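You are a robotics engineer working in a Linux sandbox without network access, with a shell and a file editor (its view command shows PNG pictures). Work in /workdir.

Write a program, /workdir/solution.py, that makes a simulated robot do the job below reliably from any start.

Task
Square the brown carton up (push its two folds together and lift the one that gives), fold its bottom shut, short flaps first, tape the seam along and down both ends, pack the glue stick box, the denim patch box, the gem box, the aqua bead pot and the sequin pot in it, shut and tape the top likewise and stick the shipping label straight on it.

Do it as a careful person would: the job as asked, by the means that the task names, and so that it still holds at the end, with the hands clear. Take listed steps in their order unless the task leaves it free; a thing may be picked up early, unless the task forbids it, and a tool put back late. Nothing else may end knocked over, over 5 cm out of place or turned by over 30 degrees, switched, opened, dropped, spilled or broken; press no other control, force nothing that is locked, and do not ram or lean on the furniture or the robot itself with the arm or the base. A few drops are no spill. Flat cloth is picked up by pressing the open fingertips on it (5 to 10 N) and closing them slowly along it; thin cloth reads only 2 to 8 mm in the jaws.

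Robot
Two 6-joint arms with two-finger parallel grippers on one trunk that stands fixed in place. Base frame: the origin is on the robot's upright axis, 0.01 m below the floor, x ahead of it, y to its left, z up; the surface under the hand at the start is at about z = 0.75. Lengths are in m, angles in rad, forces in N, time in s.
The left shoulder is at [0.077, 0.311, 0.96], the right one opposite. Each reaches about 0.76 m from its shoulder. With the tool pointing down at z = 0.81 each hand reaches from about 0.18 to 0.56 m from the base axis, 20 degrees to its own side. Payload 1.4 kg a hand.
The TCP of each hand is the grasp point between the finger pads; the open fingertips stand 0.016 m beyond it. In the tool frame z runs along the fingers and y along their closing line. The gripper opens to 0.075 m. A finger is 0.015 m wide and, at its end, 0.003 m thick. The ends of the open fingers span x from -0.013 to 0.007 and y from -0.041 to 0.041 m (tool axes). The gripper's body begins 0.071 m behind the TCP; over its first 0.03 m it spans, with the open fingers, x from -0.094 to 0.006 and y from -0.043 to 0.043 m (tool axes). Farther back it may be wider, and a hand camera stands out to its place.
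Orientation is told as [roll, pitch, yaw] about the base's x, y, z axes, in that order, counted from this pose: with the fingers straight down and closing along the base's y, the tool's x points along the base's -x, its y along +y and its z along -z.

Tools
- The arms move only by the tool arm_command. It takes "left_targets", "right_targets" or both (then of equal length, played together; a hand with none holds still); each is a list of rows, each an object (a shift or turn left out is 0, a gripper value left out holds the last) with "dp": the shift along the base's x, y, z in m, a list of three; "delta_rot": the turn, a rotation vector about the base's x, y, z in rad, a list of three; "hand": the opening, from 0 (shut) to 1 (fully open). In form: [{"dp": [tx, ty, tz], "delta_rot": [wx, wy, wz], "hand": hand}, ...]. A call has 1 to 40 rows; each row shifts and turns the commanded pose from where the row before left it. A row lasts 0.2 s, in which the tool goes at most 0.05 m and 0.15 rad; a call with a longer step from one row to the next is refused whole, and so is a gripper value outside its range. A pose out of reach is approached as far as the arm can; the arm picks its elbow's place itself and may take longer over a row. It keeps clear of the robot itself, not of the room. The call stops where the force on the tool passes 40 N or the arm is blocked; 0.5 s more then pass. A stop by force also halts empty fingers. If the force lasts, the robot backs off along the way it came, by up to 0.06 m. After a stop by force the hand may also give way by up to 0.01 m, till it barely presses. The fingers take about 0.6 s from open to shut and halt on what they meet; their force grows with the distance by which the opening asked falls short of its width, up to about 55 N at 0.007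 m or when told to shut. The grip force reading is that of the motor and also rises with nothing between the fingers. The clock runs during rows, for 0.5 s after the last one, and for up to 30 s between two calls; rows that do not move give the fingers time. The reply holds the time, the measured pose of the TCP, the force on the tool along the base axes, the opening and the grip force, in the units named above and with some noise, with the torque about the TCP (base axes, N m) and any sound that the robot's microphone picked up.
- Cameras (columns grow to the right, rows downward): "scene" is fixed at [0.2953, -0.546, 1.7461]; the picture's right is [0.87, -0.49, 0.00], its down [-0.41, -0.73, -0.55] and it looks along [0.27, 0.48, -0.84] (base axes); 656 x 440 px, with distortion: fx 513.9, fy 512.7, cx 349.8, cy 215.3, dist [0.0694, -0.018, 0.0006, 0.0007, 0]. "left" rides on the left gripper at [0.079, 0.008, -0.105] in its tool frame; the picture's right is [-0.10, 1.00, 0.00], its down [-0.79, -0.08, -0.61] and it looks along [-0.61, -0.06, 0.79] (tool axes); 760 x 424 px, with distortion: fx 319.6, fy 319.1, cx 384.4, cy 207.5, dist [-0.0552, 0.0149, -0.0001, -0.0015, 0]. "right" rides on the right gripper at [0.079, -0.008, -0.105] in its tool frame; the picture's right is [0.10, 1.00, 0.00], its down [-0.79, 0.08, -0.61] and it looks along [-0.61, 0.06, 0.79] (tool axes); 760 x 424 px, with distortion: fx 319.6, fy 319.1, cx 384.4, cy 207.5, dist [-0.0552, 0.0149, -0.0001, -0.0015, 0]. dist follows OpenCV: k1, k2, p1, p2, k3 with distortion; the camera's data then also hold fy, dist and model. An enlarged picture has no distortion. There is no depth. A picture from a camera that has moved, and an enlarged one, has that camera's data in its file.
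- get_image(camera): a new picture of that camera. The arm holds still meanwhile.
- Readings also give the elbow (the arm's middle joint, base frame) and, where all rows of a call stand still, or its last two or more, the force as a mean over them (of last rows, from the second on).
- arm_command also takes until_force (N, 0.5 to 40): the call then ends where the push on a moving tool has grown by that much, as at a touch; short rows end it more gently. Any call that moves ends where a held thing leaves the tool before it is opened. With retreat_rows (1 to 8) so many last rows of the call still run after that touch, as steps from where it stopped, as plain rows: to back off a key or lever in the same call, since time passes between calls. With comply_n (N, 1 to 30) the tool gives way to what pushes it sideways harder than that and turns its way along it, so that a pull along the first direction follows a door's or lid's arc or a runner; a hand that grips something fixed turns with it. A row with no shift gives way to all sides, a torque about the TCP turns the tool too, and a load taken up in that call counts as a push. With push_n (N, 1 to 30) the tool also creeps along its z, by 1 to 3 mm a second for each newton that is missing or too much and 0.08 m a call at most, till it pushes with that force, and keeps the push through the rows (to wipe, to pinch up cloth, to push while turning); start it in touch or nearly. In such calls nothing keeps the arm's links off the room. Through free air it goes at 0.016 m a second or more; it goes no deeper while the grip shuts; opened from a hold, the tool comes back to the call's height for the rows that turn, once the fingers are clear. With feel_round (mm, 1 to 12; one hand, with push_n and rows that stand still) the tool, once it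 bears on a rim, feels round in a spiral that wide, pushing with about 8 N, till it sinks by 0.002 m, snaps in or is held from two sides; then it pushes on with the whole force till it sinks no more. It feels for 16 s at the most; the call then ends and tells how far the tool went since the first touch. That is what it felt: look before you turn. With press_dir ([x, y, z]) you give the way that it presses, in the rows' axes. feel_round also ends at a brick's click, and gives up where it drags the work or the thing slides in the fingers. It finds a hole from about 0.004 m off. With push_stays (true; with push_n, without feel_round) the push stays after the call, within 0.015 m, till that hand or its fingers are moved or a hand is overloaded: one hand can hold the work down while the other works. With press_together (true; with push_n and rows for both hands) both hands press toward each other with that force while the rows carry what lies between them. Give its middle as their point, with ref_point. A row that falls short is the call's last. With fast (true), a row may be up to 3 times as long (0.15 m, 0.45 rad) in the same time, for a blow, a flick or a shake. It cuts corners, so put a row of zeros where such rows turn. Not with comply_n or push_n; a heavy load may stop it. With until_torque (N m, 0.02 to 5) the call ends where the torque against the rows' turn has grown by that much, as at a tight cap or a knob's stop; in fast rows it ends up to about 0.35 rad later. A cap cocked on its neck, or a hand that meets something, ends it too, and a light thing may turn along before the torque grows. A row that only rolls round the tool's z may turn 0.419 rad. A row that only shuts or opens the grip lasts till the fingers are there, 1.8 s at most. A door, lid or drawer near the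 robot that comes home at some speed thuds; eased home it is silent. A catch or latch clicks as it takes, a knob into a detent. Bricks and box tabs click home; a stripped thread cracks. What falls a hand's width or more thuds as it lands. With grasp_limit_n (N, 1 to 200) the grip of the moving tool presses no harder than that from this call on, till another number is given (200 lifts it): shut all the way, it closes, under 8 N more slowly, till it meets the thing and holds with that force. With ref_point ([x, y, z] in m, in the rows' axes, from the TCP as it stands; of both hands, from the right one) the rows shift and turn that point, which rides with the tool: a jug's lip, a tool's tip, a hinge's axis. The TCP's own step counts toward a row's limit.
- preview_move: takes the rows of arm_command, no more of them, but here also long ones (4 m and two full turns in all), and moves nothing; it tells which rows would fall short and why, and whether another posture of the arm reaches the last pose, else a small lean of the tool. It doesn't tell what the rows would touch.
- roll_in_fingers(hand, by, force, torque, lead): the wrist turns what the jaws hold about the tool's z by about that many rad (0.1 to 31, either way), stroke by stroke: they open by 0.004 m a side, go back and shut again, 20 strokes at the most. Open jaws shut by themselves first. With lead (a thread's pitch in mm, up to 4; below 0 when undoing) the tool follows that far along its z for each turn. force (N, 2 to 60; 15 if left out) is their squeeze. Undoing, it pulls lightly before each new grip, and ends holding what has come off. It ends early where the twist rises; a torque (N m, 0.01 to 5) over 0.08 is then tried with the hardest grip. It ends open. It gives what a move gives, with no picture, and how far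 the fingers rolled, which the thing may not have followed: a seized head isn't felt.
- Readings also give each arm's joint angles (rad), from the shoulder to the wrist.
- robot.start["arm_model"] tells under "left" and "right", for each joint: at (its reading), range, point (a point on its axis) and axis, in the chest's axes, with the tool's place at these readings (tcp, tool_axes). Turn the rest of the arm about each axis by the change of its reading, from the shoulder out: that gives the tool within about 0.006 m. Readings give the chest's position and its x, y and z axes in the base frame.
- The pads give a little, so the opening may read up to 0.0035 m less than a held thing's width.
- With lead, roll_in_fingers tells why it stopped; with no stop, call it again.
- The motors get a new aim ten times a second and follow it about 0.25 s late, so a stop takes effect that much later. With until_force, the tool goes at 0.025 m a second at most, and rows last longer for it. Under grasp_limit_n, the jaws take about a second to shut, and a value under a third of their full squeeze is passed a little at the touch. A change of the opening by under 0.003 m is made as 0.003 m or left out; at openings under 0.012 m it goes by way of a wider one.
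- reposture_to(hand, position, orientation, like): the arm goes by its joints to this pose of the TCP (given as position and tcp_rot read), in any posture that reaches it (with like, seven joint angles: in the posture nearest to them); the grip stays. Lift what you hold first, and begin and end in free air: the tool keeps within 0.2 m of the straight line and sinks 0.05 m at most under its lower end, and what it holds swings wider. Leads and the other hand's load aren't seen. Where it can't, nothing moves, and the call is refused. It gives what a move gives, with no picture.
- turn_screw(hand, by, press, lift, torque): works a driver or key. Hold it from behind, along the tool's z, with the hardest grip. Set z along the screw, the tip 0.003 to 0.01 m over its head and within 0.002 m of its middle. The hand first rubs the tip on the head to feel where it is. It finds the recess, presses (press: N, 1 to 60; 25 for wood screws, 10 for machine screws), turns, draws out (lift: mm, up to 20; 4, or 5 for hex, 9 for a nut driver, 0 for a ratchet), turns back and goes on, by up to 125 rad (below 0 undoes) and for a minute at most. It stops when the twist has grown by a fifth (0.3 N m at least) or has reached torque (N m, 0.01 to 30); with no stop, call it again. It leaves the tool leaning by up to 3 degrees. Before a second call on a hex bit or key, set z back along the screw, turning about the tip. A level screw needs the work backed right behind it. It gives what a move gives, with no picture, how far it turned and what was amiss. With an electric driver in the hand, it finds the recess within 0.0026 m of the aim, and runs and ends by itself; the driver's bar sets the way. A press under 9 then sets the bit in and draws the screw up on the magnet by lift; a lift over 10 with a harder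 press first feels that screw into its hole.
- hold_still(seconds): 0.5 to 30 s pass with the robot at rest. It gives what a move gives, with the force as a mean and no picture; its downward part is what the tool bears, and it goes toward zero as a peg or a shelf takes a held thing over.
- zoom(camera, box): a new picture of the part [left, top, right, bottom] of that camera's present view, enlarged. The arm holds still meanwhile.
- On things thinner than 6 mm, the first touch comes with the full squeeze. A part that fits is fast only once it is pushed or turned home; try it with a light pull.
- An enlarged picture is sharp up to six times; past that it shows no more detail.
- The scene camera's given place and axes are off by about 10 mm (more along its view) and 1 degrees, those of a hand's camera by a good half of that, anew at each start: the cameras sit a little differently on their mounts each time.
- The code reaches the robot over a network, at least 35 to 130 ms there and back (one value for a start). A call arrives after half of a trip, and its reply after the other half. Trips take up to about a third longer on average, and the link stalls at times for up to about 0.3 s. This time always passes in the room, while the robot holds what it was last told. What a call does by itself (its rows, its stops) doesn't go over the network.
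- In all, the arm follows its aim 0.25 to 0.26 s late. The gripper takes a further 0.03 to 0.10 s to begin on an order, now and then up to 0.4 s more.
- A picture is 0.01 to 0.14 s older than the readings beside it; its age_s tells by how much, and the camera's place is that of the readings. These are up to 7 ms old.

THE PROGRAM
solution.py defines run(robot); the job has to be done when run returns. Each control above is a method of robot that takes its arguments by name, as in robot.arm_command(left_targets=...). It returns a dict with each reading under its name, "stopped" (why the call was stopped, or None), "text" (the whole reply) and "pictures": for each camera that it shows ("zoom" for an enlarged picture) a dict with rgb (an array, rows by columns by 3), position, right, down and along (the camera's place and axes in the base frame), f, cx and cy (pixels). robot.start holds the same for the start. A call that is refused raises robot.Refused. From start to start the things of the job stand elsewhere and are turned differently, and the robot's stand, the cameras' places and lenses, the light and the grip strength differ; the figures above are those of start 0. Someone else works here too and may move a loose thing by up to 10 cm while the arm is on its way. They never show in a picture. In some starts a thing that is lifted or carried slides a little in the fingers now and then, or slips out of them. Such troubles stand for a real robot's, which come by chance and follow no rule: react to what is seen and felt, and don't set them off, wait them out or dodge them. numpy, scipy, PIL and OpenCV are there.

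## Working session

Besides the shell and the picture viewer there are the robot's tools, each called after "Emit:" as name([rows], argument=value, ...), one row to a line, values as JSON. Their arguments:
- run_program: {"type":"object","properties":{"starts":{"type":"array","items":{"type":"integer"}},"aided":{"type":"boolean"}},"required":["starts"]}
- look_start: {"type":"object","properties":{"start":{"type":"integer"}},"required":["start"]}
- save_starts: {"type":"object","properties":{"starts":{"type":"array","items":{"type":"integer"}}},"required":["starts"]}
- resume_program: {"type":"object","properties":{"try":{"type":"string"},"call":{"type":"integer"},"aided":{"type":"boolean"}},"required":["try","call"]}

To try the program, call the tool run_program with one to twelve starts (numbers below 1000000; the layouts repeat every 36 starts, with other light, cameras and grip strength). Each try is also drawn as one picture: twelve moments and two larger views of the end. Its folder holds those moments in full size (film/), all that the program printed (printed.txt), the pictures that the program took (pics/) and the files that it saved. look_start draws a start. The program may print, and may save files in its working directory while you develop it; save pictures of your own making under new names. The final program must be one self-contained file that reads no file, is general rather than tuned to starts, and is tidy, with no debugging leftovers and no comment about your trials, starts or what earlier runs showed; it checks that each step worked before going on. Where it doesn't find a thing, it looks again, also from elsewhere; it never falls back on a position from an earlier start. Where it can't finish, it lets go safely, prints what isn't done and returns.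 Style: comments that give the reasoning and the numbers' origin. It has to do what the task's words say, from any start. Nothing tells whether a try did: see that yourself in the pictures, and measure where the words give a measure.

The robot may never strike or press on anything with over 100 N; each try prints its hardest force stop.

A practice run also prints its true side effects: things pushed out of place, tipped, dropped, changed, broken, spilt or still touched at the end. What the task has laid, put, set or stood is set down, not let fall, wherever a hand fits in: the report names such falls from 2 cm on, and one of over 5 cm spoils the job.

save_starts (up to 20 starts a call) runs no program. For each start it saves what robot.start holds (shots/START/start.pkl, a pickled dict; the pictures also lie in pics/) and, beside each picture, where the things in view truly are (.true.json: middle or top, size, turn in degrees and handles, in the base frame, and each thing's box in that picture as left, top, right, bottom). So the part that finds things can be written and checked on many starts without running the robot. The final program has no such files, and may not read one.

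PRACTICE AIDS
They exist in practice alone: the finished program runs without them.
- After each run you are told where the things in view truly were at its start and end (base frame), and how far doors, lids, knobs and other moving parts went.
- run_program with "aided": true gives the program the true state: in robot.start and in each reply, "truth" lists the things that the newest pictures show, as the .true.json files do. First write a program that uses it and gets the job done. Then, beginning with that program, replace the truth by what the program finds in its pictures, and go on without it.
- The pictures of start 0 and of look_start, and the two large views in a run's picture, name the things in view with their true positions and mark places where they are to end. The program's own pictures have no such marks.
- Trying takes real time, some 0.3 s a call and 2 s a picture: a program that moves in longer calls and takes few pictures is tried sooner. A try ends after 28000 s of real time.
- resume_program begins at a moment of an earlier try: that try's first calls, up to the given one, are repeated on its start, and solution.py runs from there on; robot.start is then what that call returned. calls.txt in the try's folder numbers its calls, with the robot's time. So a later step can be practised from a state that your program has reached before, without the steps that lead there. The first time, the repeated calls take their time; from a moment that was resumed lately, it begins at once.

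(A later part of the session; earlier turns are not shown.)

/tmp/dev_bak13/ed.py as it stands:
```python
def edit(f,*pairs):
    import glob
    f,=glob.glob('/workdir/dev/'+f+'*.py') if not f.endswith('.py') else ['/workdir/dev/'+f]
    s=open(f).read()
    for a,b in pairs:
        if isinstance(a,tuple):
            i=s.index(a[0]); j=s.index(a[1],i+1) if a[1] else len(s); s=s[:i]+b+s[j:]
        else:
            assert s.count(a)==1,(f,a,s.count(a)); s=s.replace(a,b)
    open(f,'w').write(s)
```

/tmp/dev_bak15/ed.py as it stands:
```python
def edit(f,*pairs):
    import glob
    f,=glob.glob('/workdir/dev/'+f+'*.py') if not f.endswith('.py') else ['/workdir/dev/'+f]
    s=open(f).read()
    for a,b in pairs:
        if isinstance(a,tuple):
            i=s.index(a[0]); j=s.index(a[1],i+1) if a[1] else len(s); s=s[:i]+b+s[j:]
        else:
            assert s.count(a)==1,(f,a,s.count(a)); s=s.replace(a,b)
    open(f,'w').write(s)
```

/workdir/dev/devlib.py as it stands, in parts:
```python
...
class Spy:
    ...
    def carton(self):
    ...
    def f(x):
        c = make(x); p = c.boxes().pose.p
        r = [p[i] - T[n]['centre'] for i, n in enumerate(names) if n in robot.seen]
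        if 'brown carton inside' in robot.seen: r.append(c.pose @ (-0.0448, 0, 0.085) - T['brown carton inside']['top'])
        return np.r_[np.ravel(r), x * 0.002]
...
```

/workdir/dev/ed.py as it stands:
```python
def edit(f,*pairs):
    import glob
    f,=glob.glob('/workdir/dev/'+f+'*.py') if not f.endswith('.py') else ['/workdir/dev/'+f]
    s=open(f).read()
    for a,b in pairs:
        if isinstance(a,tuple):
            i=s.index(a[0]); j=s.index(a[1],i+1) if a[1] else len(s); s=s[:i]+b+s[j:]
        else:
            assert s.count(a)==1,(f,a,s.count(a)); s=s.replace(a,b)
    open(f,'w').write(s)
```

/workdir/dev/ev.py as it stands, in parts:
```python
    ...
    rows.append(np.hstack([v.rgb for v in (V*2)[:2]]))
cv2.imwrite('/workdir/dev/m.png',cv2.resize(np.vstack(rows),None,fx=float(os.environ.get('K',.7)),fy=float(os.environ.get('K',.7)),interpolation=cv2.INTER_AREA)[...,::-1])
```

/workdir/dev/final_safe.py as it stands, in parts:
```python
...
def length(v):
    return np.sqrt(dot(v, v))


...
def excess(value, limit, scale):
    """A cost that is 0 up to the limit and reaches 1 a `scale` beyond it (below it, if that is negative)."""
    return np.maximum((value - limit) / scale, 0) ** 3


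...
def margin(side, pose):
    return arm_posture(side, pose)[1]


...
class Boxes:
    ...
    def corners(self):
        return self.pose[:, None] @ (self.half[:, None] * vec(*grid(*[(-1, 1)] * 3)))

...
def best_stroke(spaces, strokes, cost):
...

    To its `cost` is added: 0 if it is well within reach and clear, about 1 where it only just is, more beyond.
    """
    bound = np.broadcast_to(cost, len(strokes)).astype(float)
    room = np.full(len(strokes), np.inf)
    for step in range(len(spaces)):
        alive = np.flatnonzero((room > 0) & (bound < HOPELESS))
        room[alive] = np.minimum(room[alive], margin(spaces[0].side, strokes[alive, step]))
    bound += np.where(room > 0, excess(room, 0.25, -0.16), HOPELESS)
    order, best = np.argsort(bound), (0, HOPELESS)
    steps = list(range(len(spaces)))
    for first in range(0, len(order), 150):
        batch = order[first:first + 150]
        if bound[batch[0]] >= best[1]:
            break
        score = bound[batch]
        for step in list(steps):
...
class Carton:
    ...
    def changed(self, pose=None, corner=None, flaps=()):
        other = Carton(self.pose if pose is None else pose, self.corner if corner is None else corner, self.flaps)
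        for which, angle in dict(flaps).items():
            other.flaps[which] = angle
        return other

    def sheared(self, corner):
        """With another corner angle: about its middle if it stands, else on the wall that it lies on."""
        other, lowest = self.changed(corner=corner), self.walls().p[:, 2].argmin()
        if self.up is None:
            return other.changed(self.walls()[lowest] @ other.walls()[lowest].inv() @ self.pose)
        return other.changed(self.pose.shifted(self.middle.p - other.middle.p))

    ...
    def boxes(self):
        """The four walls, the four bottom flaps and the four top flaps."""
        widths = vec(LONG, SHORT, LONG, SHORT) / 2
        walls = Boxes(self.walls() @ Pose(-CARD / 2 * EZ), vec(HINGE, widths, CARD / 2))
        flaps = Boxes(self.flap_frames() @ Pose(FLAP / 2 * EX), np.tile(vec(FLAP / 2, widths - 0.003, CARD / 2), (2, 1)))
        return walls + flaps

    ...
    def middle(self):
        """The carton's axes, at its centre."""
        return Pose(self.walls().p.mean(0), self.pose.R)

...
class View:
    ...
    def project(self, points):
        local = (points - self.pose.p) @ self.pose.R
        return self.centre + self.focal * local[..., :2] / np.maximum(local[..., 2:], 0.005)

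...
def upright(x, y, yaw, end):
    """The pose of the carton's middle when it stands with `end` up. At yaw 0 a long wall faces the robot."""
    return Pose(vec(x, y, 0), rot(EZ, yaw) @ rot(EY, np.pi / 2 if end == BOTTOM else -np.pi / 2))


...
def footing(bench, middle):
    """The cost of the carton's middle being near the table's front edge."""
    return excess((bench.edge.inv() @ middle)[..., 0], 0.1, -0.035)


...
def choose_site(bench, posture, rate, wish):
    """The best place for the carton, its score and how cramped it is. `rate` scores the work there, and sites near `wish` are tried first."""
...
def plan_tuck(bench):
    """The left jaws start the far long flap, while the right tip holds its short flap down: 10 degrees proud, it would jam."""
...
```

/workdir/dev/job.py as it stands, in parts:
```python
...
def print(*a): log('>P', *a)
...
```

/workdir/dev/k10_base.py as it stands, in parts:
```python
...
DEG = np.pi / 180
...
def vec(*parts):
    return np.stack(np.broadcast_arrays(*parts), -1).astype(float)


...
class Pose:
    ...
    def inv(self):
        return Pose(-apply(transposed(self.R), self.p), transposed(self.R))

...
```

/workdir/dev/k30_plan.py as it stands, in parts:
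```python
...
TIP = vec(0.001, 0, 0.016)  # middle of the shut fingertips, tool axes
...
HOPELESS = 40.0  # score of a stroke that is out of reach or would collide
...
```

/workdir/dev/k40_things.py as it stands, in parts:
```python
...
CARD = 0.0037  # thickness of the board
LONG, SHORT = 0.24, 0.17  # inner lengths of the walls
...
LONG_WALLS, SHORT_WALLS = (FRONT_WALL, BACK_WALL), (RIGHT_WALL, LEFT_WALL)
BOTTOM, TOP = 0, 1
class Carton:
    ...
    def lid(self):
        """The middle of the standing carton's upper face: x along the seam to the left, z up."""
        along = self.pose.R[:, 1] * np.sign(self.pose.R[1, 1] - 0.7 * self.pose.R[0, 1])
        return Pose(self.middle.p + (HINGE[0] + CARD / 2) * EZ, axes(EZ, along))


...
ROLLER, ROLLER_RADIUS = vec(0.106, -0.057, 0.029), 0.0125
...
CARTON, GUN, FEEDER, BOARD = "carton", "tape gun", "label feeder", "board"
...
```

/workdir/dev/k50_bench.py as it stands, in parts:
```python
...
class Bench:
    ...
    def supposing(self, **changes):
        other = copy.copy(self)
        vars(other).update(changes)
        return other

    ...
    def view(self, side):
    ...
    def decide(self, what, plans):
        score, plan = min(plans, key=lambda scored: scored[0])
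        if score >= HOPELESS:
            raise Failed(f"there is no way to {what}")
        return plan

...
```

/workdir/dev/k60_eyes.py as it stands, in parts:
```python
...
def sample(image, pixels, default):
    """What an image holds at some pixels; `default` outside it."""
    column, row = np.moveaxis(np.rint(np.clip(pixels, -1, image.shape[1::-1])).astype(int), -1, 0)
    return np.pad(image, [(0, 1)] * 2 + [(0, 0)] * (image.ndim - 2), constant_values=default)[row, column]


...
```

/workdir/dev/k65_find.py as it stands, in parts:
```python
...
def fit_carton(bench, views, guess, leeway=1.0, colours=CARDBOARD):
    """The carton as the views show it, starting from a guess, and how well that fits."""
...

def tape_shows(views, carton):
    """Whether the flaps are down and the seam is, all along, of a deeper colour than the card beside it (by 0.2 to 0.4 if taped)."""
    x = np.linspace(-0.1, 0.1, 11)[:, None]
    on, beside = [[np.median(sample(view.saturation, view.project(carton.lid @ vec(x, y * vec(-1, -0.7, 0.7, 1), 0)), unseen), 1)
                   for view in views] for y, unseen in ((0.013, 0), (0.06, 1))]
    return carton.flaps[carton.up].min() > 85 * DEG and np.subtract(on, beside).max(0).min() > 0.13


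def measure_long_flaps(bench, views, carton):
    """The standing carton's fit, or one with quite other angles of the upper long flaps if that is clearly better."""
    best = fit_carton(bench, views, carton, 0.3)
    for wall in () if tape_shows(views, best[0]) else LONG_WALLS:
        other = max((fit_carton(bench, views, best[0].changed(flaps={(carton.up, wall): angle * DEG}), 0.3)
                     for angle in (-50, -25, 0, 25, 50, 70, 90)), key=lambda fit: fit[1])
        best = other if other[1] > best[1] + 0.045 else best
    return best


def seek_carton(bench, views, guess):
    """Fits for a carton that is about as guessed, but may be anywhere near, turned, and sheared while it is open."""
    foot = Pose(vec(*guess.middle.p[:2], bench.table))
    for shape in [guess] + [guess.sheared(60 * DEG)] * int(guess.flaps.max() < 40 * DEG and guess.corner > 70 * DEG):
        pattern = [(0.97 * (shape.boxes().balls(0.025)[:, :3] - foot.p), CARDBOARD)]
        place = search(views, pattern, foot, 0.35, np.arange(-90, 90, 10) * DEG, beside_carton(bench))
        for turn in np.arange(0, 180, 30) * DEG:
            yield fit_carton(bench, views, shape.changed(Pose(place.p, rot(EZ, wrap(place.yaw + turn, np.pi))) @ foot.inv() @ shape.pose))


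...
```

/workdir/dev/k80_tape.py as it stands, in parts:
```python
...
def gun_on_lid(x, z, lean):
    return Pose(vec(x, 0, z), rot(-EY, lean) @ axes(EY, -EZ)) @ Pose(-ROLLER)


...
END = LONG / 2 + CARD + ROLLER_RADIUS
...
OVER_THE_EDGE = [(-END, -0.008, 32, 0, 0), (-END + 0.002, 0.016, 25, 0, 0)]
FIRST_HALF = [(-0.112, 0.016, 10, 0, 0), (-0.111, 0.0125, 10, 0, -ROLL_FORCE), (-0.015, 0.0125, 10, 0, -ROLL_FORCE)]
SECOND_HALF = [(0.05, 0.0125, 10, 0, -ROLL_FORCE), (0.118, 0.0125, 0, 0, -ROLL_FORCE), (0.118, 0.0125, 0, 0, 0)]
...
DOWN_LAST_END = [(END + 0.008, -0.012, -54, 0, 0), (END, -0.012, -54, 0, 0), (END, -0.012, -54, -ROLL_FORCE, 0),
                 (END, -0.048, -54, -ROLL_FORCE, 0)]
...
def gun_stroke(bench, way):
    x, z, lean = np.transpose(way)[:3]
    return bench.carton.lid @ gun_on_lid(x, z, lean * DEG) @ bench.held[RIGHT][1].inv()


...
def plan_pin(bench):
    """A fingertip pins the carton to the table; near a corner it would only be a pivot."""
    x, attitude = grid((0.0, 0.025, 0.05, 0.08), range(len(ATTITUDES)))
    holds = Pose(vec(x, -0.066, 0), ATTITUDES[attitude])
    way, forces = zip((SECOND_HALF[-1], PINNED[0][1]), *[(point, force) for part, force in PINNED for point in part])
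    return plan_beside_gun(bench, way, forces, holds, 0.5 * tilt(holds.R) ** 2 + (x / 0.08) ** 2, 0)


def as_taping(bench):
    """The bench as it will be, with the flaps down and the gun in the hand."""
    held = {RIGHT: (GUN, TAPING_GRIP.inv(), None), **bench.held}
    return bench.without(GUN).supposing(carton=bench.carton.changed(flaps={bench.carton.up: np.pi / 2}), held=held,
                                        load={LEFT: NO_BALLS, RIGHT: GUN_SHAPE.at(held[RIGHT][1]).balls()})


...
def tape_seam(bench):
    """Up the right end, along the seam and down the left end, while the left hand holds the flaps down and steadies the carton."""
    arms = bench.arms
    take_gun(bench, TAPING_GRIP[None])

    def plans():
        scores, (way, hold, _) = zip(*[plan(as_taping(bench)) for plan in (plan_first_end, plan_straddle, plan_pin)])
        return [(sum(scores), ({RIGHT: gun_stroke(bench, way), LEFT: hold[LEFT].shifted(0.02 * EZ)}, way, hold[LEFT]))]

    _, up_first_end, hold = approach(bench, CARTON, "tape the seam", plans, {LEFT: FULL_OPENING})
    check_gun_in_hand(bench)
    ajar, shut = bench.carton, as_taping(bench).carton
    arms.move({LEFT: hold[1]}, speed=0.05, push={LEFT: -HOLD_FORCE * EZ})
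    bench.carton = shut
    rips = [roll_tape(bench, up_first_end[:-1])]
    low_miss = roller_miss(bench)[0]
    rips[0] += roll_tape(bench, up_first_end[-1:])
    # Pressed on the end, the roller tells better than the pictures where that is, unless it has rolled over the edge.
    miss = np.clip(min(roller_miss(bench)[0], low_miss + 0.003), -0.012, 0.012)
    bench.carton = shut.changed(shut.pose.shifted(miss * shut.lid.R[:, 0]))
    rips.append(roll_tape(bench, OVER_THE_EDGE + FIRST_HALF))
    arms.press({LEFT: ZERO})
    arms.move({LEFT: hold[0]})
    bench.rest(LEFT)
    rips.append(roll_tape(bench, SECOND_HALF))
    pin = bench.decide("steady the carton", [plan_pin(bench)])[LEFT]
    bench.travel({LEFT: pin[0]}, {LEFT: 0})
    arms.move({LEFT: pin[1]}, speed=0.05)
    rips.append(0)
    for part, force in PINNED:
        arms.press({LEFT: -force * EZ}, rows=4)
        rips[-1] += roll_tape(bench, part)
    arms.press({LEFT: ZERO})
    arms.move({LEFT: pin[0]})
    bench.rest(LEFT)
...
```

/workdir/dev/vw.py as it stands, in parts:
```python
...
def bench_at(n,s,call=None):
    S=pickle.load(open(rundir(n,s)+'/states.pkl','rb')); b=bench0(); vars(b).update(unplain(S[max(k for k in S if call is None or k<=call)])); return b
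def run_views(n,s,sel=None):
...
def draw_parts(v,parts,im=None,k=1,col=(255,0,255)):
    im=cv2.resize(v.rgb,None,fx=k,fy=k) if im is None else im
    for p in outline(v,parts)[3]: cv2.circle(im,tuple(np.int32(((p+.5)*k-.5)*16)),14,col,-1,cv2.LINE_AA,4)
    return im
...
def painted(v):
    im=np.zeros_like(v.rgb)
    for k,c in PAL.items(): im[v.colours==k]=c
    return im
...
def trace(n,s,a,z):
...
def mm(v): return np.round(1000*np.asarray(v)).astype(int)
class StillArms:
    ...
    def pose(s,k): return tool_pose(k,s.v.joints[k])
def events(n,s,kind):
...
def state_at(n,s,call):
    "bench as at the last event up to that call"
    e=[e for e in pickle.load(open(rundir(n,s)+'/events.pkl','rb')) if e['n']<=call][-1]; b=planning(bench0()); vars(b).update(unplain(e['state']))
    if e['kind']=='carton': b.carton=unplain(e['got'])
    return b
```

```bash
cd /workdir && python3 - <<'EOF'
exec(open('/workdir/dev/ed.py').read())
edit('k80',("scores, (way, hold, _) = zip(","scores, (way, hold, pin) = zip("),
("}, way, hold[LEFT]))]","}, way, hold[LEFT], pin[LEFT]))]"),
("_, up_first_end, hold = approach","_, up_first_end, hold, pin = approach"),
('''    pin = bench.decide("steady the carton", [plan_pin(bench)])[LEFT]
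''','''    score, plan = plan_pin(bench)  # anew, with the gun's seat and the carton's end known better
    pin = plan[LEFT] if score < HOPELESS else pin
'''))
EOF
n=$(grep -n "roller has left" runs/072_start60/log.txt | cut -d: -f1); sed -n "$((n-16)),$((n))p" runs/072_start60/log.txt | sed -E 's/ arm_ t=[0-9.]*//; s/ r\[[-0-9 ]*\]//g; s/ W=[0-9.]*//; s/0\././g' | cut -c1-220; sed -n "$n,\$p" runs/072_start60/log.txt | grep -m1 '^> #.* C'; cat /tmp/w.py | head -20
```

```text
#401 | R[ .645 -.307  .994] e[ -1   4 -17] F[ 1  0 -1] w21.8 C[.509, -.02, .882] y130 t90 bb=53 fb=53 lb=91
#402 repo t=821.6 | R[ .645 -.307  .993] e[ 0 -1 -3] F[ 0 -1  0] w21.8
#403 | R[ .645 -.312  1.004] e[-1  0 -7] F[  0   1 -11] w21.8
#404 | L[ .394 -.027  1.001] e[-7 -1 -8] F[ 9 -8  5] w75.0 C[.509, -.02, .882] y130 t90 bb=53 fb=53 lb=91 rb=93
#405 hold t=828.5 | L[ .397 -.029  1.007] e[-4 -3 -2] F[ 9 -8  5] w75.0 | R[ .645 -.312  1.004] e[-1 -1 -7] F[  1   0 -10] w21.8
#407 hold t=829.9 | L[ .397 -.029  1.007] e[-4 -3 -2] F[ 9 -8  5] w75.0 | R[ .645 -.312  1.004] e[-1 -1 -7] F[ 1  0 -9] w21.8
> #408 gun roller [-1  1 -4] handle err [ 9 -1 -4]
#409 | L[ .392 -.027  .947] e[-9 -1  8] F[ 2  0 20] w74.5 C[.509, -.02, .882] y130 t90 bb=90 fb=89 lb=91 rb=93
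#410 | R[ .646 -.312  1.004] e[-1 -2 -5] F[ 9 -3 -5] w21.8 C[.508, -.02, .882] y130 t90 bb=90 fb=89 lb=91 rb=93
#411 | R[ .631 -.292  1.003] e[ 1 -1 -4] F[12 -4 -7] w21.8
#412 | R[ .631 -.293  1.005] e[ 4 -6 -1] F[16 -9 -7] w21.8 C[.508, -.021, .882] y130 t90 bb=90 fb=89 lb=91 rb=93  !! heard: rip
#413 | R[ .632 -.292  1.034] e[ 4 -5 -5] F[  6  -6 -10] w21.8  !! heard: rip
#414 | R[ .623 -.28   1.055] e[ 1  0 -3] F[12 -2 -6] w21.8 C[.508, -.021, .882] y130 t90 bb=90 fb=89 lb=91 rb=93
#415 | R[ .608 -.263  1.088] e[ 0  1 -8] F[12 -2 -3] w21.8
#416 | R[ .57  -.22   1.117] e[ 5 -5  0] F[11 -2 -3] w21.8
#417 | R[ .573 -.225  1.078] e[  8 -11 -36] F[ 1 -2  0] w21.8
>P While taping the bottom: the roller has left the seam.
> #437 C (0.426,-0.069,40) up0 c90 53,93,54,91 0,-0,0,1 | moved d[-24  15   1] r0 c-1 f-37@0 | seen d[ 5 -1 -1] r0 c-1 f-3@1  
exec(open('/workdir/dev/vw.py').read())
for d in sorted(glob.glob(f'/workdir/runs/{sys.argv[1]}_start*')):
  n,s=int(d.split('/')[-1][:3]),int(d.split('start')[1]); H=hist(n,s); E=[e for e in pickle.load(open(d+'/events.pkl','rb')) if e['kind']=='gun']
  for e in E:
    c=unplain(e['state'])['carton']; out=[]; 
    for h in [h for h in H if h['n']>e['n'] and h['call']=='arm_command'][:int(sys.argv[2])]:
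        JOINT_ZERO.update(h['offset']); ROOT_SHIFT.update(h['root'])
        A=object.__new__(Arms); A.reply=h; A.sent={k:Pose(*v) for k,v in h['sent'].items()}
        heard=h.get('heard') or ''; hs='r'*heard.count('rip')+'S'*heard.count('snap')
        if not 0.02<h['right_gripper_width']<0.024: break
        if length(h['push'][RIGHT])>1:
            p=mm(c.lid.inv()@(A.pose(RIGHT)@h['point'][RIGHT])); out.append(f'{p[0]},{p[2]}{hs}')
        elif hs: out.append(hs)
    print(s,e['step'],' '.join(out))
```

```bash
cd /workdir && python3 - <<'EOF'
exec(open('/workdir/dev/ed.py').read())
edit('k80',("[(-0.112, 0.016, 10, 0, 0), (-0.111, 0.0125,","[(-0.105, 0.016, 10, 0, 0), (-0.104, 0.0125,"))
EOF
dev/J "LAST=12; SUBST=False" 0; cat > /tmp/b.py <<'EOF'
exec(open('/workdir/dev/vw.py').read())
for e,load in events('072',66,'carton'):
    if e['n']==539:
        b,V=load(); print(len(V))
        def show(t,c,q): print(t,mm(c.middle.p),np.round(c.flaps.ravel()/DEG),round(q,2),tape_shows(V,c))
        c0,q=fit_carton(b,V[:2],e['exp']); show('first',c0,q)
        for g in (e['exp'],*e['guesses']): show('seek',*max(seek_carton(b,V[:2],g),key=lambda f:f[1]))
        show('got',*fit_carton(b,V,e['got'],0.3)); c=e['got'].changed(flaps={(0,0):np.pi/2}); show('shut',*fit_carton(b,V,c,0.3))
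        cv2.imwrite('dev/m.png',np.vstack([np.hstack([draw_parts(v,e['got'].boxes().corners()),painted(v)]) for v in V[:2]])[...,::-1])
EOF
python3 /tmp/b.py
```

```text
2
first [ 460 -112  879] [ 90.  90.  90.  90. -15.   6.   3.   2.] 0.6 True
seek [ 463 -114  879] [ 90.  90.  90.  90. -15.   6.   3.   2.] 0.62 True
seek [ 457 -109  879] [ 55.  94.  62.  94. -15.   6.   3.   2.] 0.67 False
got [ 457 -108  879] [ 55.  94.  63.  94. -15.   6.   3.   2.] 0.67 False
shut [ 457 -109  879] [ 90.  94.  63.  94. -15.   6.   3.   2.] 0.63 False
```

View /workdir/dev/m.png

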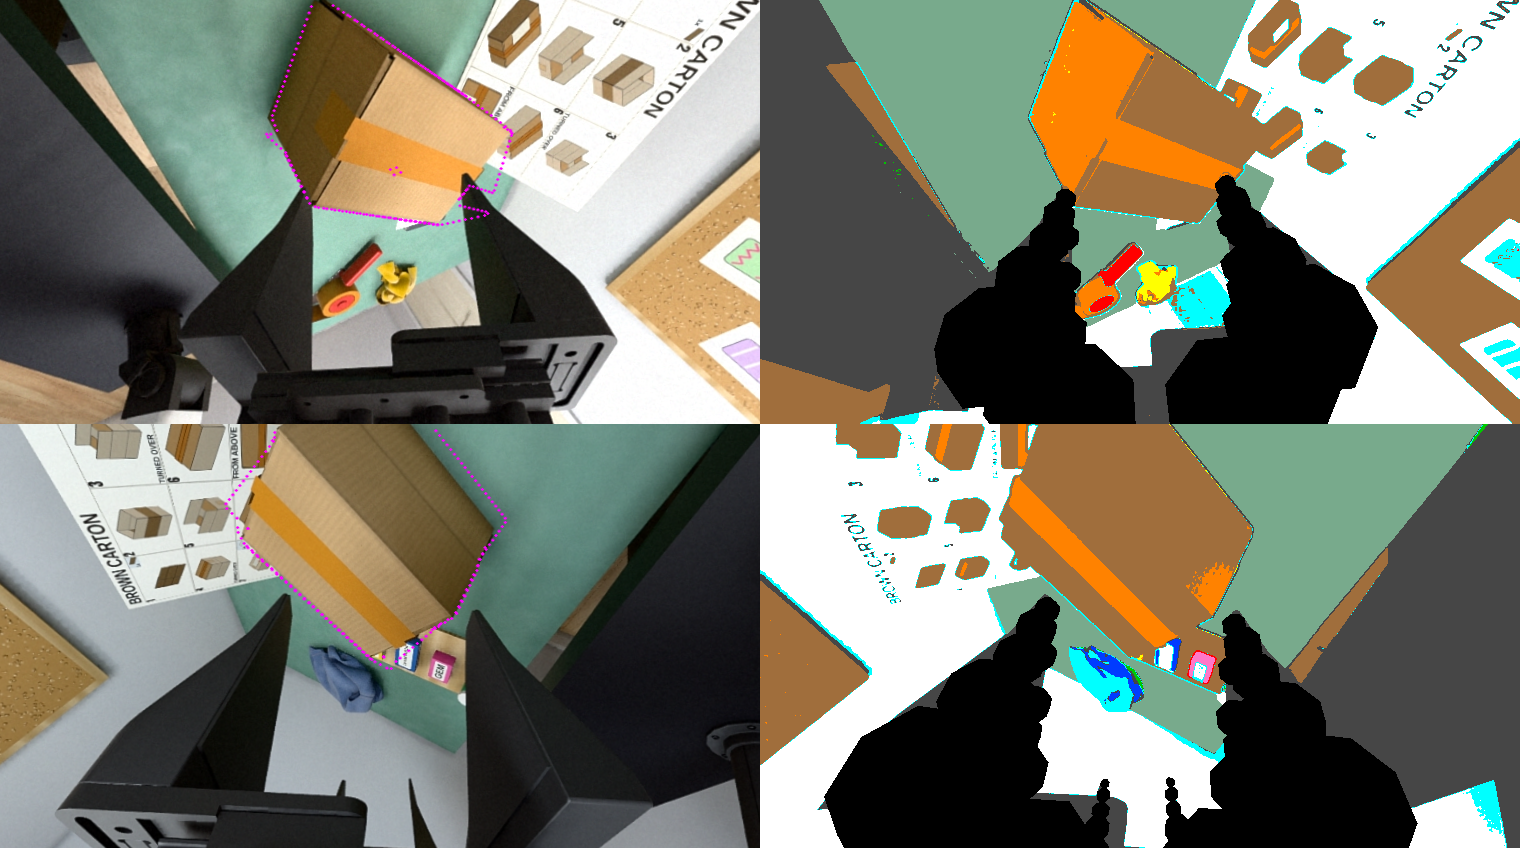

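```bash
cd /workdir && cat > /tmp/b.py <<'EOF'
exec(open('/workdir/dev/vw.py').read())
R=[]
for d in sorted(glob.glob(f'runs/{sys.argv[1]}_*')):
  n,s=d[5:8],int(d[14:])
  for e,load in events(n,s,'carton'):
    t=e['truth']; c=e['got']
    if c is None or c.up is None or e['step'] not in (3,4,5,8,9,10) or t.flaps[c.up,SHORT_WALLS].min()<60*DEG: continue
    b,V=load(); x=np.linspace(-0.1,0.1,11)[:,None]
    f=[[[np.median(sample(im,v.project(c.lid@vec(x,y*vec(-1,-0.7,0.7,1),0)),un),1) for v in V[:2] for im in [g(v)]] for y,un in ((0.013,0),(0.06,1))] for g in (lambda v:v.saturation,lambda v:v.rgb[...,0]/255)]
    R.append((n,s,e['n'],e['step'],t.flaps[c.up,LONG_WALLS].min()/DEG,np.array(f)))
pickle.dump(R,open(f'/tmp/tape{sys.argv[1]}.pkl','wb'))
EOF
export OMP_NUM_THREADS=1; (python3 /tmp/b.py 072; python3 /tmp/b.py 069) & (python3 /tmp/b.py 070; python3 /tmp/b.py 067); wait; cat > /tmp/c.py <<'EOF'
import pickle,numpy as np
R=sum((pickle.load(open(f'/tmp/tape{n}.pkl','rb')) for n in ('067','069','070','072')),[])
for ratio in (0,0.7,0.8,0.9,1.0):
    S=np.array([np.where(f[1,0]>ratio*f[1,1],f[0,0]-f[0,1],0).max(0).min() for *_,f in R]); T=np.array([r[4]>85 and r[3] in (5,10) for r in R])
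    print(ratio,T.sum(),np.round(np.sort(S[T])[:6],2),(~T).sum(),np.round(np.sort(S[~T])[-6:],2))
    if ratio==0.8: print([r[:4] for r,a,t in zip(R,S,T) if (a>0.13)!=t])
EOF
python3 /tmp/c.py
```

```text
0 146 [0.01 0.15 0.22 0.24 0.24 0.25] 404 [0.08 0.08 0.08 0.09 0.11 0.12]
0.7 146 [0.01 0.15 0.22 0.24 0.24 0.25] 404 [0.   0.01 0.01 0.01 0.01 0.08]
0.8 146 [0.01 0.15 0.22 0.24 0.24 0.25] 404 [0.   0.   0.   0.01 0.01 0.08]
[('070', 67, 519, 5)]
0.9 146 [0.01 0.15 0.22 0.22 0.24 0.24] 404 [0.   0.   0.   0.   0.   0.01]
1.0 146 [0.   0.   0.   0.   0.   0.15] 404 [0. 0. 0. 0. 0. 0.]
```

```bash
cd /workdir && python3 - <<'EOF'
exec(open('/workdir/dev/ed.py').read())
edit('k65',(("def tape_shows(","def seek_carton"),'''def tape_shows(views, carton):
    """Whether the seam is, all along, of a deeper colour than the card beside it (by 0.2 to 0.4 if taped) and, unlike a gap, as bright."""
    x = np.linspace(-0.1, 0.1, 11)[:, None]
    (tint, light), (card_tint, card_light) = [
        np.transpose([np.median(sample(np.dstack([view.saturation, view.rgb[..., 0]]), view.project(points), unseen), 1) for view in views])
        for y, unseen in ((0.013, 0), (0.06, 1)) for points in [carton.lid @ vec(x, y * vec(-1, -0.7, 0.7, 1), 0)]]
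    return ((tint > card_tint + 0.13) & (light > 0.85 * card_light)).any(1).all()


def measure_long_flaps(bench, views, carton):
    """The standing carton's fit, or one with quite other angles of the upper long flaps if that is clearly better."""
    best = fit_carton(bench, views, carton, 0.3)
    if carton.flaps[carton.up, SHORT_WALLS].min() > 60 * DEG and tape_shows(views, best[0]):
        return fit_carton(bench, views, best[0].changed(flaps={carton.up: np.pi / 2}), 0.3)
    for wall in LONG_WALLS:
        other = max((fit_carton(bench, views, best[0].changed(flaps={(carton.up, wall): angle * DEG}), 0.3)
                     for angle in (-50, -25, 0, 25, 50, 70, 90)), key=lambda fit: fit[1])
        best = other if other[1] > best[1] + 0.045 else best
    return best


'''))
EOF
grep -c "^def seek_carton" dev/k65_find.py; dev/J "LAST=12; SUBST=False" 0; cat > /tmp/b.py <<'EOF'
exec(open('/workdir/dev/vw.py').read())
for e,load in events('072',66,'carton'):
    if e['n']<700 and e['got'].up is not None:
        b,V=load(); c,q=measure_long_flaps(b,V[:2],e['got']); print(e['n'],np.round(c.flaps[c.up]/DEG),round(q,2),tape_shows(V,c),end=' | ')
EOF
python3 /tmp/b.py; echo; for s in 63 37; do sed -n '/> STEP 9/,/> STEP 10/p' runs/072_start$s/log.txt | grep -E '^[->]' | grep -v '^-   ' | sed -E 's/ up1 c[0-9]* 90,90,90,90//; s/ c-?[0-9]+ f/ f/g' | cut -c1-125 | head -15; echo; done
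```

```text
1
250 [ 2. -3.  7.  0.] 0.63 False | 273 [ 1. -1.  2. -0.] 0.61 False | 295 [1. 5. 2. 1.] 0.6 False | 322 [ 3.  7.  1. -1.] 0.58 False | 340 [ 1. 27. -3. -3.] 0.58 False | 358 [ 2. 25. -3. 21.] 0.62 False | 382 [ 2. 94. -3. 94.] 0.65 False | 400 [ 4. 94. -2. 94.] 0.62 False | 476 [56. 94. 58. 94.] 0.72 False | 539 [90. 90. 90. 90.] 0.66 True | 552 [90. 90. 90. 90.] 0.67 True | 583 [90. 90. 90. 90.] 0.71 True | 606 [90. 90. 90. 90.] 0.72 True | 658 [90. 90. 90. 90.] 0.68 True | 672 [90. 90. 90. 90.] 0.68 True | 
> STEP 9 #734 t=1562
- carry the carton 0.1
> #750 C (0.432,-0.084,44) 1,83,1,86 | moved d[-8 -4  1] r1 f2@7 | seen d[ 0  0 -1] r0 f-2@7  
- carry the carton 0.1
> #766 C (0.432,-0.081,44) 1,82,1,86 | moved d[-8 -1  1] r1 f-2@4 | seen d[ 0  0 -1] r0 f-2@7  
- carry the carton 0.1
> #782 C (0.431,-0.081,44) 1,82,1,86 | moved d[-9 -1  0] r1 f2@7 | seen d[-1  0  0] r0 f-2@7  
- carry the carton 0.1
> #798 C (0.432,-0.078,44) 1,82,1,86 | moved d[-8  2  0] r1 f2@7 | seen d[0 0 0] r0 f-2@7  
>P While folding the long top flaps: the carton can't be brought to where the hands reach it.
> #811 C (0.432,-0.078,44) 1,82,1,86 | moved d[0 0 0] r0 f2@7 | seen d[ 0 -1  0] r0 f-2@7  
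- carry the carton 0.1
> #827 C (0.434,-0.079,44) 1,82,1,86 | moved d[-6  1  1] r1 f2@7 | seen d[ 0  0 -1] r0 f-2@7  
- carry the carton 0.1
> #843 C (0.433,-0.078,44) 1,82,1,86 | moved d[-7  2  1] r1 f-2@5 | seen d[ 0 -1 -1] r0 f-2@7  

> STEP 9 #718 t=1544
- carry the carton 0.2
> #734 C (0.477,-0.025,54) -1,81,1,81 | moved d[-3 -5  0] r1 f2@4 | seen d[ 0 -4  0] r1 f3@4  
- fold a long flap 0.4
>P While folding the long top flaps: the jaws missed the flap.
> #768 C (0.508,0.020,61) -1,85,31,86 | moved d[31 49  0] r8 f29@6 | seen d[ 0 -2  0] r0 f-3@7  
- carry the carton 0.3
> #785 C (0.481,-0.017,53) 0,85,31,86 | moved d[1 3 0] r0 f3@7 | seen d[-1 -2  0] r1 f-3@7  
- fold a long flap 1.0
> #801 C (0.481,-0.017,53) 0,85,31,86 | moved d[1 2 0] r1 f3@7 | seen d[ 0 -1  0] r1 f-3@7  
> #801 has_moved carton
- fold a long flap 1.1
> #815 C (0.480,-0.017,53) 0,85,30,86 | moved d[-1  2  0] r0 f3@7 | seen d[ 1 -2  0] r1 f-3@7  
> #815 has_moved carton
- fold a long flap 1.0
```

```bash
cd /workdir && cat > /tmp/p.py <<'EOF'
exec(open('/workdir/dev/vw.py').read())
for call in (750,798,843):
    b=state_at('072',63,call); f=b.supposing(carton=b.carton.sheared(np.pi/2).changed(flaps={(1,SHORT_WALLS):85*DEG})); t=as_taping(f)
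    print([round(float(p(t)[0]),1) for p in (plan_first_end,plan_straddle,plan_pin)],round(plan_tuck(f)[0],1),np.round(margin(RIGHT,gun_stroke(t,DOWN_LAST_END)),2),footing(b,b.carton.middle.p))
site,score,cr=choose_site(b,upright(0,0,0,TOP),rate_closing,taping_wish); print(mm(site.p),score,cr)
EOF
python3 /tmp/p.py; sed -n '/> STEP 9/,/> STEP 10/p' runs/072_start63/log.txt | grep -E '^[->]' | grep -v '^-   ' | sed -E 's/ up1 c[0-9]* 90,90,90,90//; s/\| seen.*//' | tail -n +16 | cut -c1-100; grep '^#' runs/072_start37/log.txt | sed -n '/^#73[5-9]/,/^#752/p' | sed -E 's/ t=[0-9.]*//; s/ (fb|bb|lb|rb)=[0-9]*//g; s/ r\[[-0-9 ]*\]//g; s/ W=[0-9.]*//' | cut -c1-190
```

```text
[0.6, 0.0, 2.1] 0.3 [0.28 0.27 0.27 0.11] 0.0
[0.6, 0.0, 1.8] 0.3 [0.29 0.28 0.28 0.13] 0.0
[0.7, 0.0, 1.5] 0.3 [0.29 0.28 0.28 0.13] 0.0
[440 -80   0] 1.8584549406511546 0.0
- carry the carton 0.1
> #859 C (0.433,-0.076,45) 1,82,1,86 | moved d[-7  4  1] r2 c1 f2@7 
- carry the carton 0.1
> #875 C (0.436,-0.077,45) 1,82,1,86 | moved d[-4  3  1] r2 c0 f-2@5 
- fold a long flap 0.3
- shut a long flap 1.2
- shut a long flap 0.1
> #956 C (0.434,-0.078,45) 53,88,53,88 | moved d[-2 -1  0] r0 c1 f4@5 
> STEP 10 #956 t=1974
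#735 arm_ | L[0.378 0.147 1.013] e[ 4 -4 -1] F[-6  3 -4] w39.7
#736 arm_ | L[0.496 0.06  0.938] e[ 2 -2 -4] F[-13   8  -4] w39.7 C[0.523, 0.044, 0.789] y-36 t90 lt=81 rt=81
#737 arm_ | R[ 0.393 -0.136  1.035] e[ 0  0 -3] F[5 5 3] w0.0
#738 arm_ | R[ 0.497 -0.151  0.936] e[-4 -3 -3] F[-15  -2  -4] w0.0 C[0.523, 0.044, 0.789] y-36 t90 lt=81 rt=81
#739 hold | L[0.497 0.059 0.939] e[ 3 -3 -3] F[-12   8  -4] w39.7 | R[ 0.496 -0.15   0.936] e[-5 -2 -3] F[-15  -2  -4] w0.0
#742 arm_ | R[ 0.546 -0.09   0.931] e[30  9 90] F[-7 -7 24] w0.0 C[0.543, 0.089, 0.789] y-31 t90 bt=18 lt=82 rt=81
#743 arm_ | L[0.496 0.06  0.938] e[ 2 -2 -4] F[12 -6  4] w39.7 C[0.543, 0.089, 0.789] y-31 t90 bt=19 lt=82 rt=82
#744 arm_ | L[0.492 0.063 0.942] e[-3  1  1] F[10 -6  3] w39.7 C[0.543, 0.089, 0.789] y-31 t90 bt=20 lt=83 rt=82
#745 arm_ | L[0.493 0.064 0.896] e[-2  1 -1] F[ 9 -5  2] w39.7 C[0.543, 0.089, 0.789] y-31 t90 bt=24 lt=84 rt=83
#746 arm_ | L[0.494 0.064 0.896] e[-1  1 -1] F[ 6 -4  1] w0.0 C[0.543, 0.089, 0.789] y-31 t90 bt=57 lt=88 rt=88
#747 arm_ | L[0.494 0.064 0.896] e[-1  1 -1] F[ 6 -4  1] w0.0
#748 repo | L[0.493 0.061 0.896] e[-1 -2  0] F[ 1 -1  1] w0.0
#749 arm_ | R[ 0.544 -0.084  0.869] e[28 14 27] F[13  2  6] w0.0
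#750 repo | R[ 0.543 -0.085  0.868] e[ 2 -1  1] F[ 2 -1  3] w0.0
#751 arm_ | L[0.493 0.062 0.896] e[-1 -2 -1] F[0 0 0] w10.0
#752 arm_ | L[0.493 0.063 0.955] e[-1 -1 -1] F[-12   6  -4] w10.0 C[0.543, 0.089, 0.789] y-31 t90 bt=56 lt=88 rt=88
```

```bash
cd /workdir && cat > /tmp/p.py <<'EOF'
exec(open('/workdir/dev/vw.py').read())
T=[]
for n,s,a,z in (('072',57,781,784),('072',63,957,962)):
    V=run_views(n,s,lambda e:a<=e['n']<=z and e['side']==RIGHT)[-1:]; b=state_at(n,s,z+3); P=b.places.get(GUN) or b.held[RIGHT][2]; res=0.0004
    X,Y=np.arange(-0.08,0.15,res),np.arange(0.07,-0.11,-res); px=V[0].project(P@vec(X[None],Y[:,None],0.055)).astype(np.float32)
    im=cv2.remap(V[0].rgb,px,None,cv2.INTER_CUBIC); to=lambda p:(int((p[0]+0.08)/res),int((0.07-p[1])/res))
    for lean,col in ((-54,(0,0,255)),(-42,(255,0,255)),(-30,(0,255,255))):
        g=gun_on_lid(END,-0.048,lean*DEG).inv(); pts=[to(g@vec(x,0,z)) for x,z in ((0.05,0),(LONG/2+CARD,0),(LONG/2+CARD,-0.07))]
        cv2.polylines(im,[np.int32(pts)],False,col,1,cv2.LINE_AA)
    cv2.circle(im,to(ROLLER),int(0.0125/res),(255,255,255),1); T.append(im)
cv2.imwrite('dev/m.png',np.hstack(T)[...,::-1])
EOF
python3 /tmp/p.py
```

```text
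Traceback (most recent call last):
  File "/tmp/p.py", line 4, in <module>
    V=run_views(n,s,lambda e:a<=e['n']<=z and e['side']==RIGHT)[-1:]; b=state_at(n,s,z+3); P=b.places.get(GUN) or b.held[RIGHT][2]; res=0.0004
                                                                                             ^^^^^^^^^^^^^^^^^^^^^^^^^^^^^^^^^^^^^
  File "/workdir/dev/k10_base.py", line 101, in __len__
    return self.shape[0]
           ~~~~~~~~~~^^^
IndexError: tuple index out of range
```

View /workdir/dev/m.png

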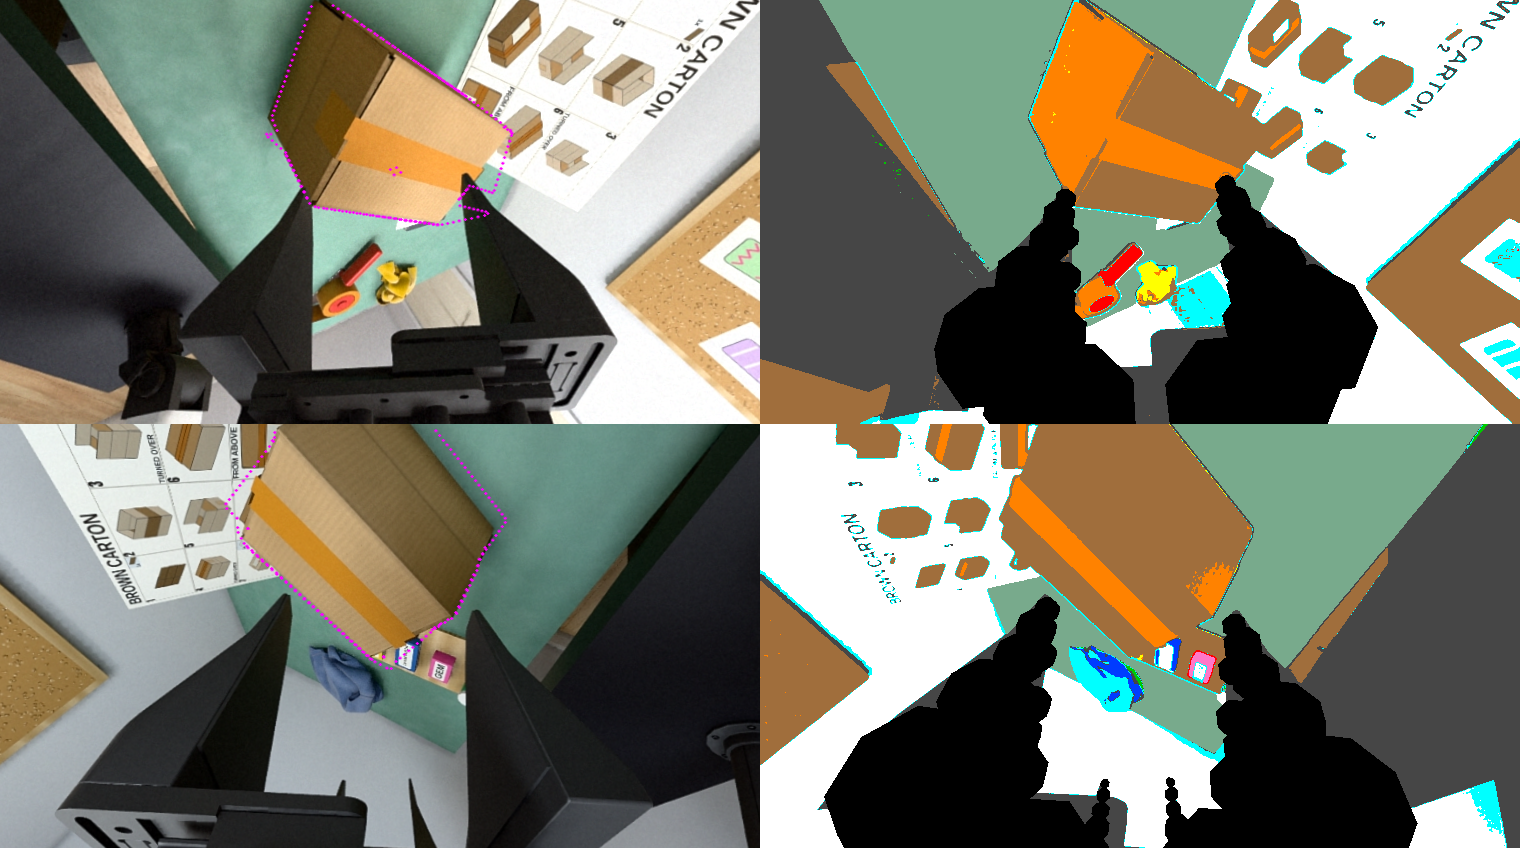

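```bash
cd /workdir && sed -i 's/P=b.places.get(GUN) or b.held\[RIGHT\]\[2\]/P=b.held[RIGHT][2]/; s/state_at(n,s,z+3)/state_at(n,s,z+22)/' /tmp/p.py && python3 /tmp/p.py && echo ok
```

```text
Traceback (most recent call last):
  File "/tmp/p.py", line 4, in <module>
    V=run_views(n,s,lambda e:a<=e['n']<=z and e['side']==RIGHT)[-1:]; b=state_at(n,s,z+22); P=b.held[RIGHT][2]; res=0.0004
                                                                                              ~~~~~~^^^^^^^
KeyError: 'right'
```

```bash
cd /workdir && sed -i 's/P=b.held\[RIGHT\]\[2\]/P=b.held[RIGHT][2] if b.held else b.places[GUN]/' /tmp/p.py && python3 /tmp/p.py && echo ok
```

```text
Traceback (most recent call last):
  File "/tmp/p.py", line 5, in <module>
    X,Y=np.arange(-0.08,0.15,res),np.arange(0.07,-0.11,-res); px=V[0].project(P@vec(X[None],Y[:,None],0.055)).astype(np.float32)
                                                                 ~^^^
IndexError: list index out of range
```

View /workdir/dev/m.png

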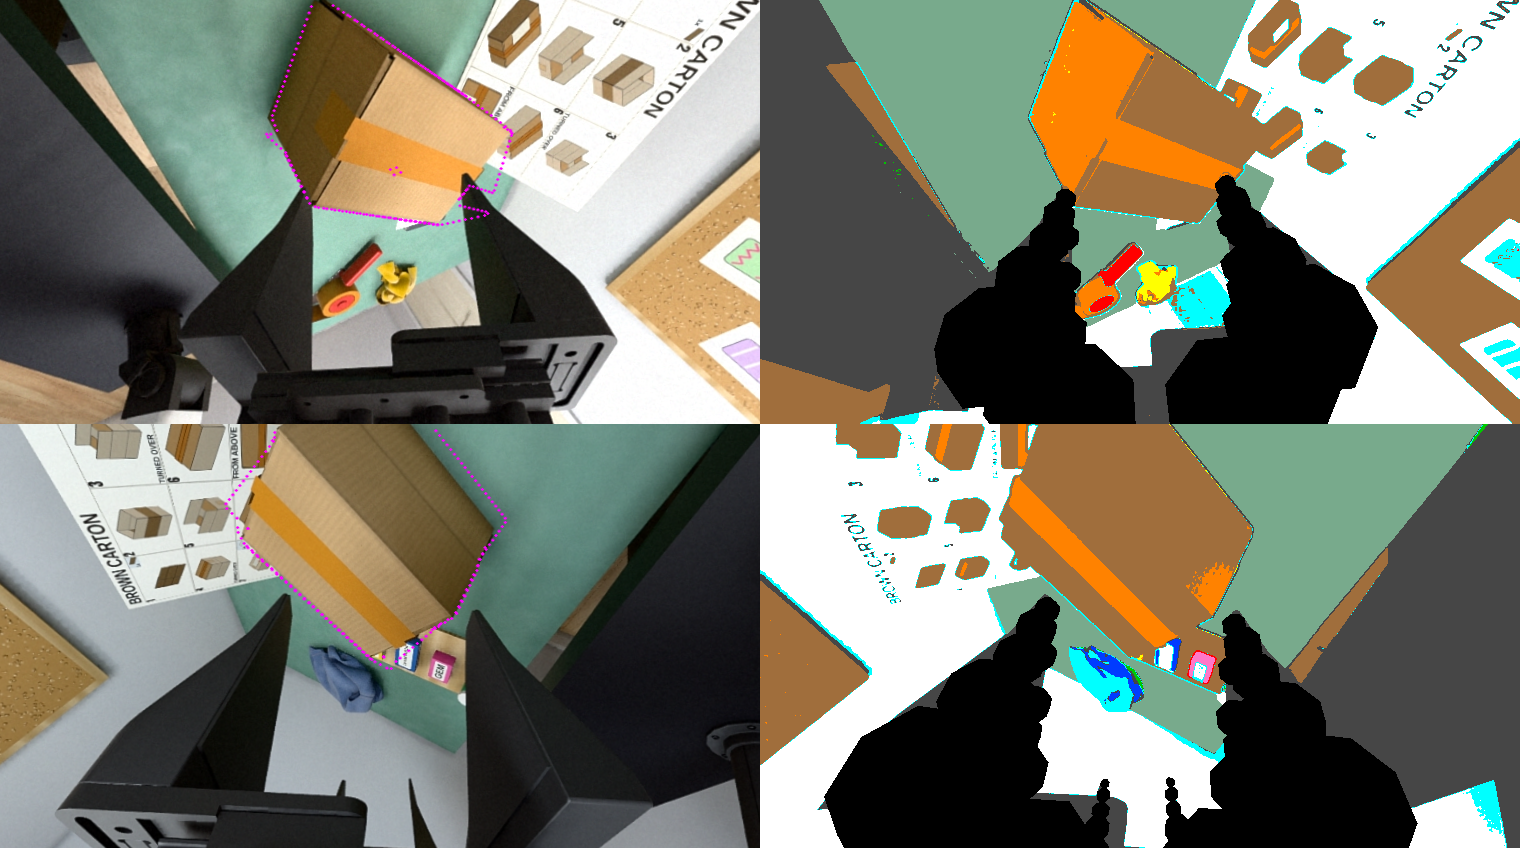

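```bash
cd /workdir && python3 - <<'EOF'
s=open('/tmp/p.py').read().split('\n')
s[2]="for n,s in (('072',57),('072',63)):"
s[3]="    b=bench_at(n,s,100); P=b.gun_home if b.gun_home is not None else b.places[GUN]; V=run_views(n,s,lambda e:e['n']<=70 and e['side']==RIGHT); V=sorted([v for v in V if 0<v.project(P@ROLLER)[1]<300 and 30<v.project(P@ROLLER)[0]<730],key=lambda v:length((v.pose.p-P@ROLLER)*(2,2,1)))"
open('/tmp/p.py','w').write('\n'.join(s).replace('res=0.0004','').replace('T=[]','T=[]; res=0.0005'))
EOF
python3 /tmp/p.py && echo ok
```

```text
ok
```

View /workdir/dev/m.png

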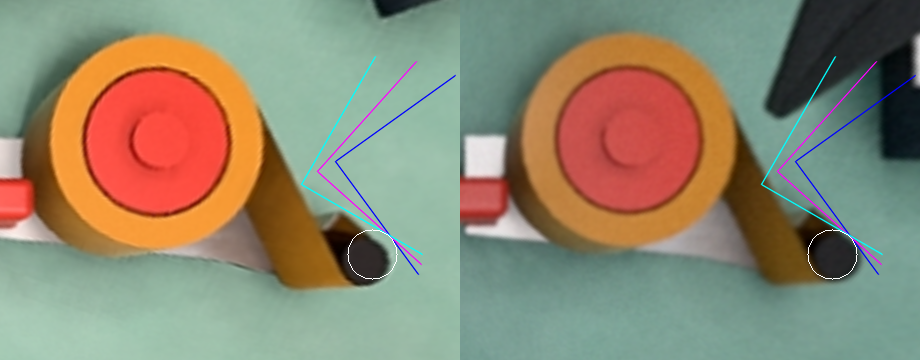

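```bash
cd /workdir && python3 - <<'EOF'
exec(open('/workdir/dev/ed.py').read())
s=open('/workdir/dev/k80_tape.py').read(); assert s.count(', -54,')==4; open('/workdir/dev/k80_tape.py','w').write(s.replace(', -54,',', -47,'))
edit('k30',("np.where(room > 0, excess(room, 0.25, -0.16), HOPELESS)","np.where(room > 0, excess(room, 0.25, -0.16) + excess(room, 0.04, -0.025), HOPELESS)"))
EOF
dev/J "LAST=12; SUBST=False" 0; cat > /tmp/p.py <<'EOF'
exec(open('/workdir/dev/vw.py').read())
for h,c,P in trace('072',37,738,742):
    if h['n']==738: L=c.lid.inv(); print('true lid',mm(c.lid.p))
    H=L@P[RIGHT]; print(h['n'],mm(H@TIP),np.round(H.R[:,2],2),np.round(H.R[:,1],2),np.round(h['right_joint angles'],2))
b=state_at('072',37,741); print(mm(b.carton.lid.p)); sc,(plan,_)=plan_tuck(b); print(sc,mm(L@plan[RIGHT]@TIP)[:2],np.round(margin(RIGHT,plan[RIGHT]),2))
EOF
python3 /tmp/p.py; grep -n "AT_TIP\b.*=\|^FINGER_BALLS" -A2 dev/k*.py | cut -c1-220 | head
```

```text
true lid [477 -25 836]
738 [-87  84  86] [ 0.17 -0.42 -0.89] [ 0.86 -0.39  0.34] [ 0.2   0.8   0.    0.89  1.31  1.14 -0.21]
739 [-86  84  86] [ 0.17 -0.42 -0.89] [ 0.85 -0.39  0.35] [ 0.2   0.8   0.    0.89  1.31  1.14 -0.21]
742 [-91   2  83] [ 0.09 -0.63 -0.77] [ 0.87 -0.32  0.37] [ 0.27  0.82  0.    0.96  0.93  1.09 -0.09]
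[477 -29 836]
0.4297450097583779 [[-89  79  89]
 [-72  30  -8]] [0.34 0.59 0.59 0.59 0.52 0.34]
dev/k30_plan.py:8:FINGER_BALLS = np.array([[1, 1, 12, 4], [0, 2, 0, 6], [-11, 1, -2, 5], [-1, 3, -16, 7], [-24, 2, -16, 6],
dev/k30_plan.py-9-                         [-4, 7, -33, 11], [-22, 5, -32, 9], [-41, 4, -34, 9], [-62, 6, -46, 9],
dev/k30_plan.py-10-                         [-8, 12, -56, 16], [-44, 12, -56, 16], [-80, 12, -57, 16]]) / 1000
--
dev/k30_plan.py:18:AT_TIP = 6  # so many of the first balls make up the fingertips
dev/k30_plan.py-19-
dev/k30_plan.py-20-
```

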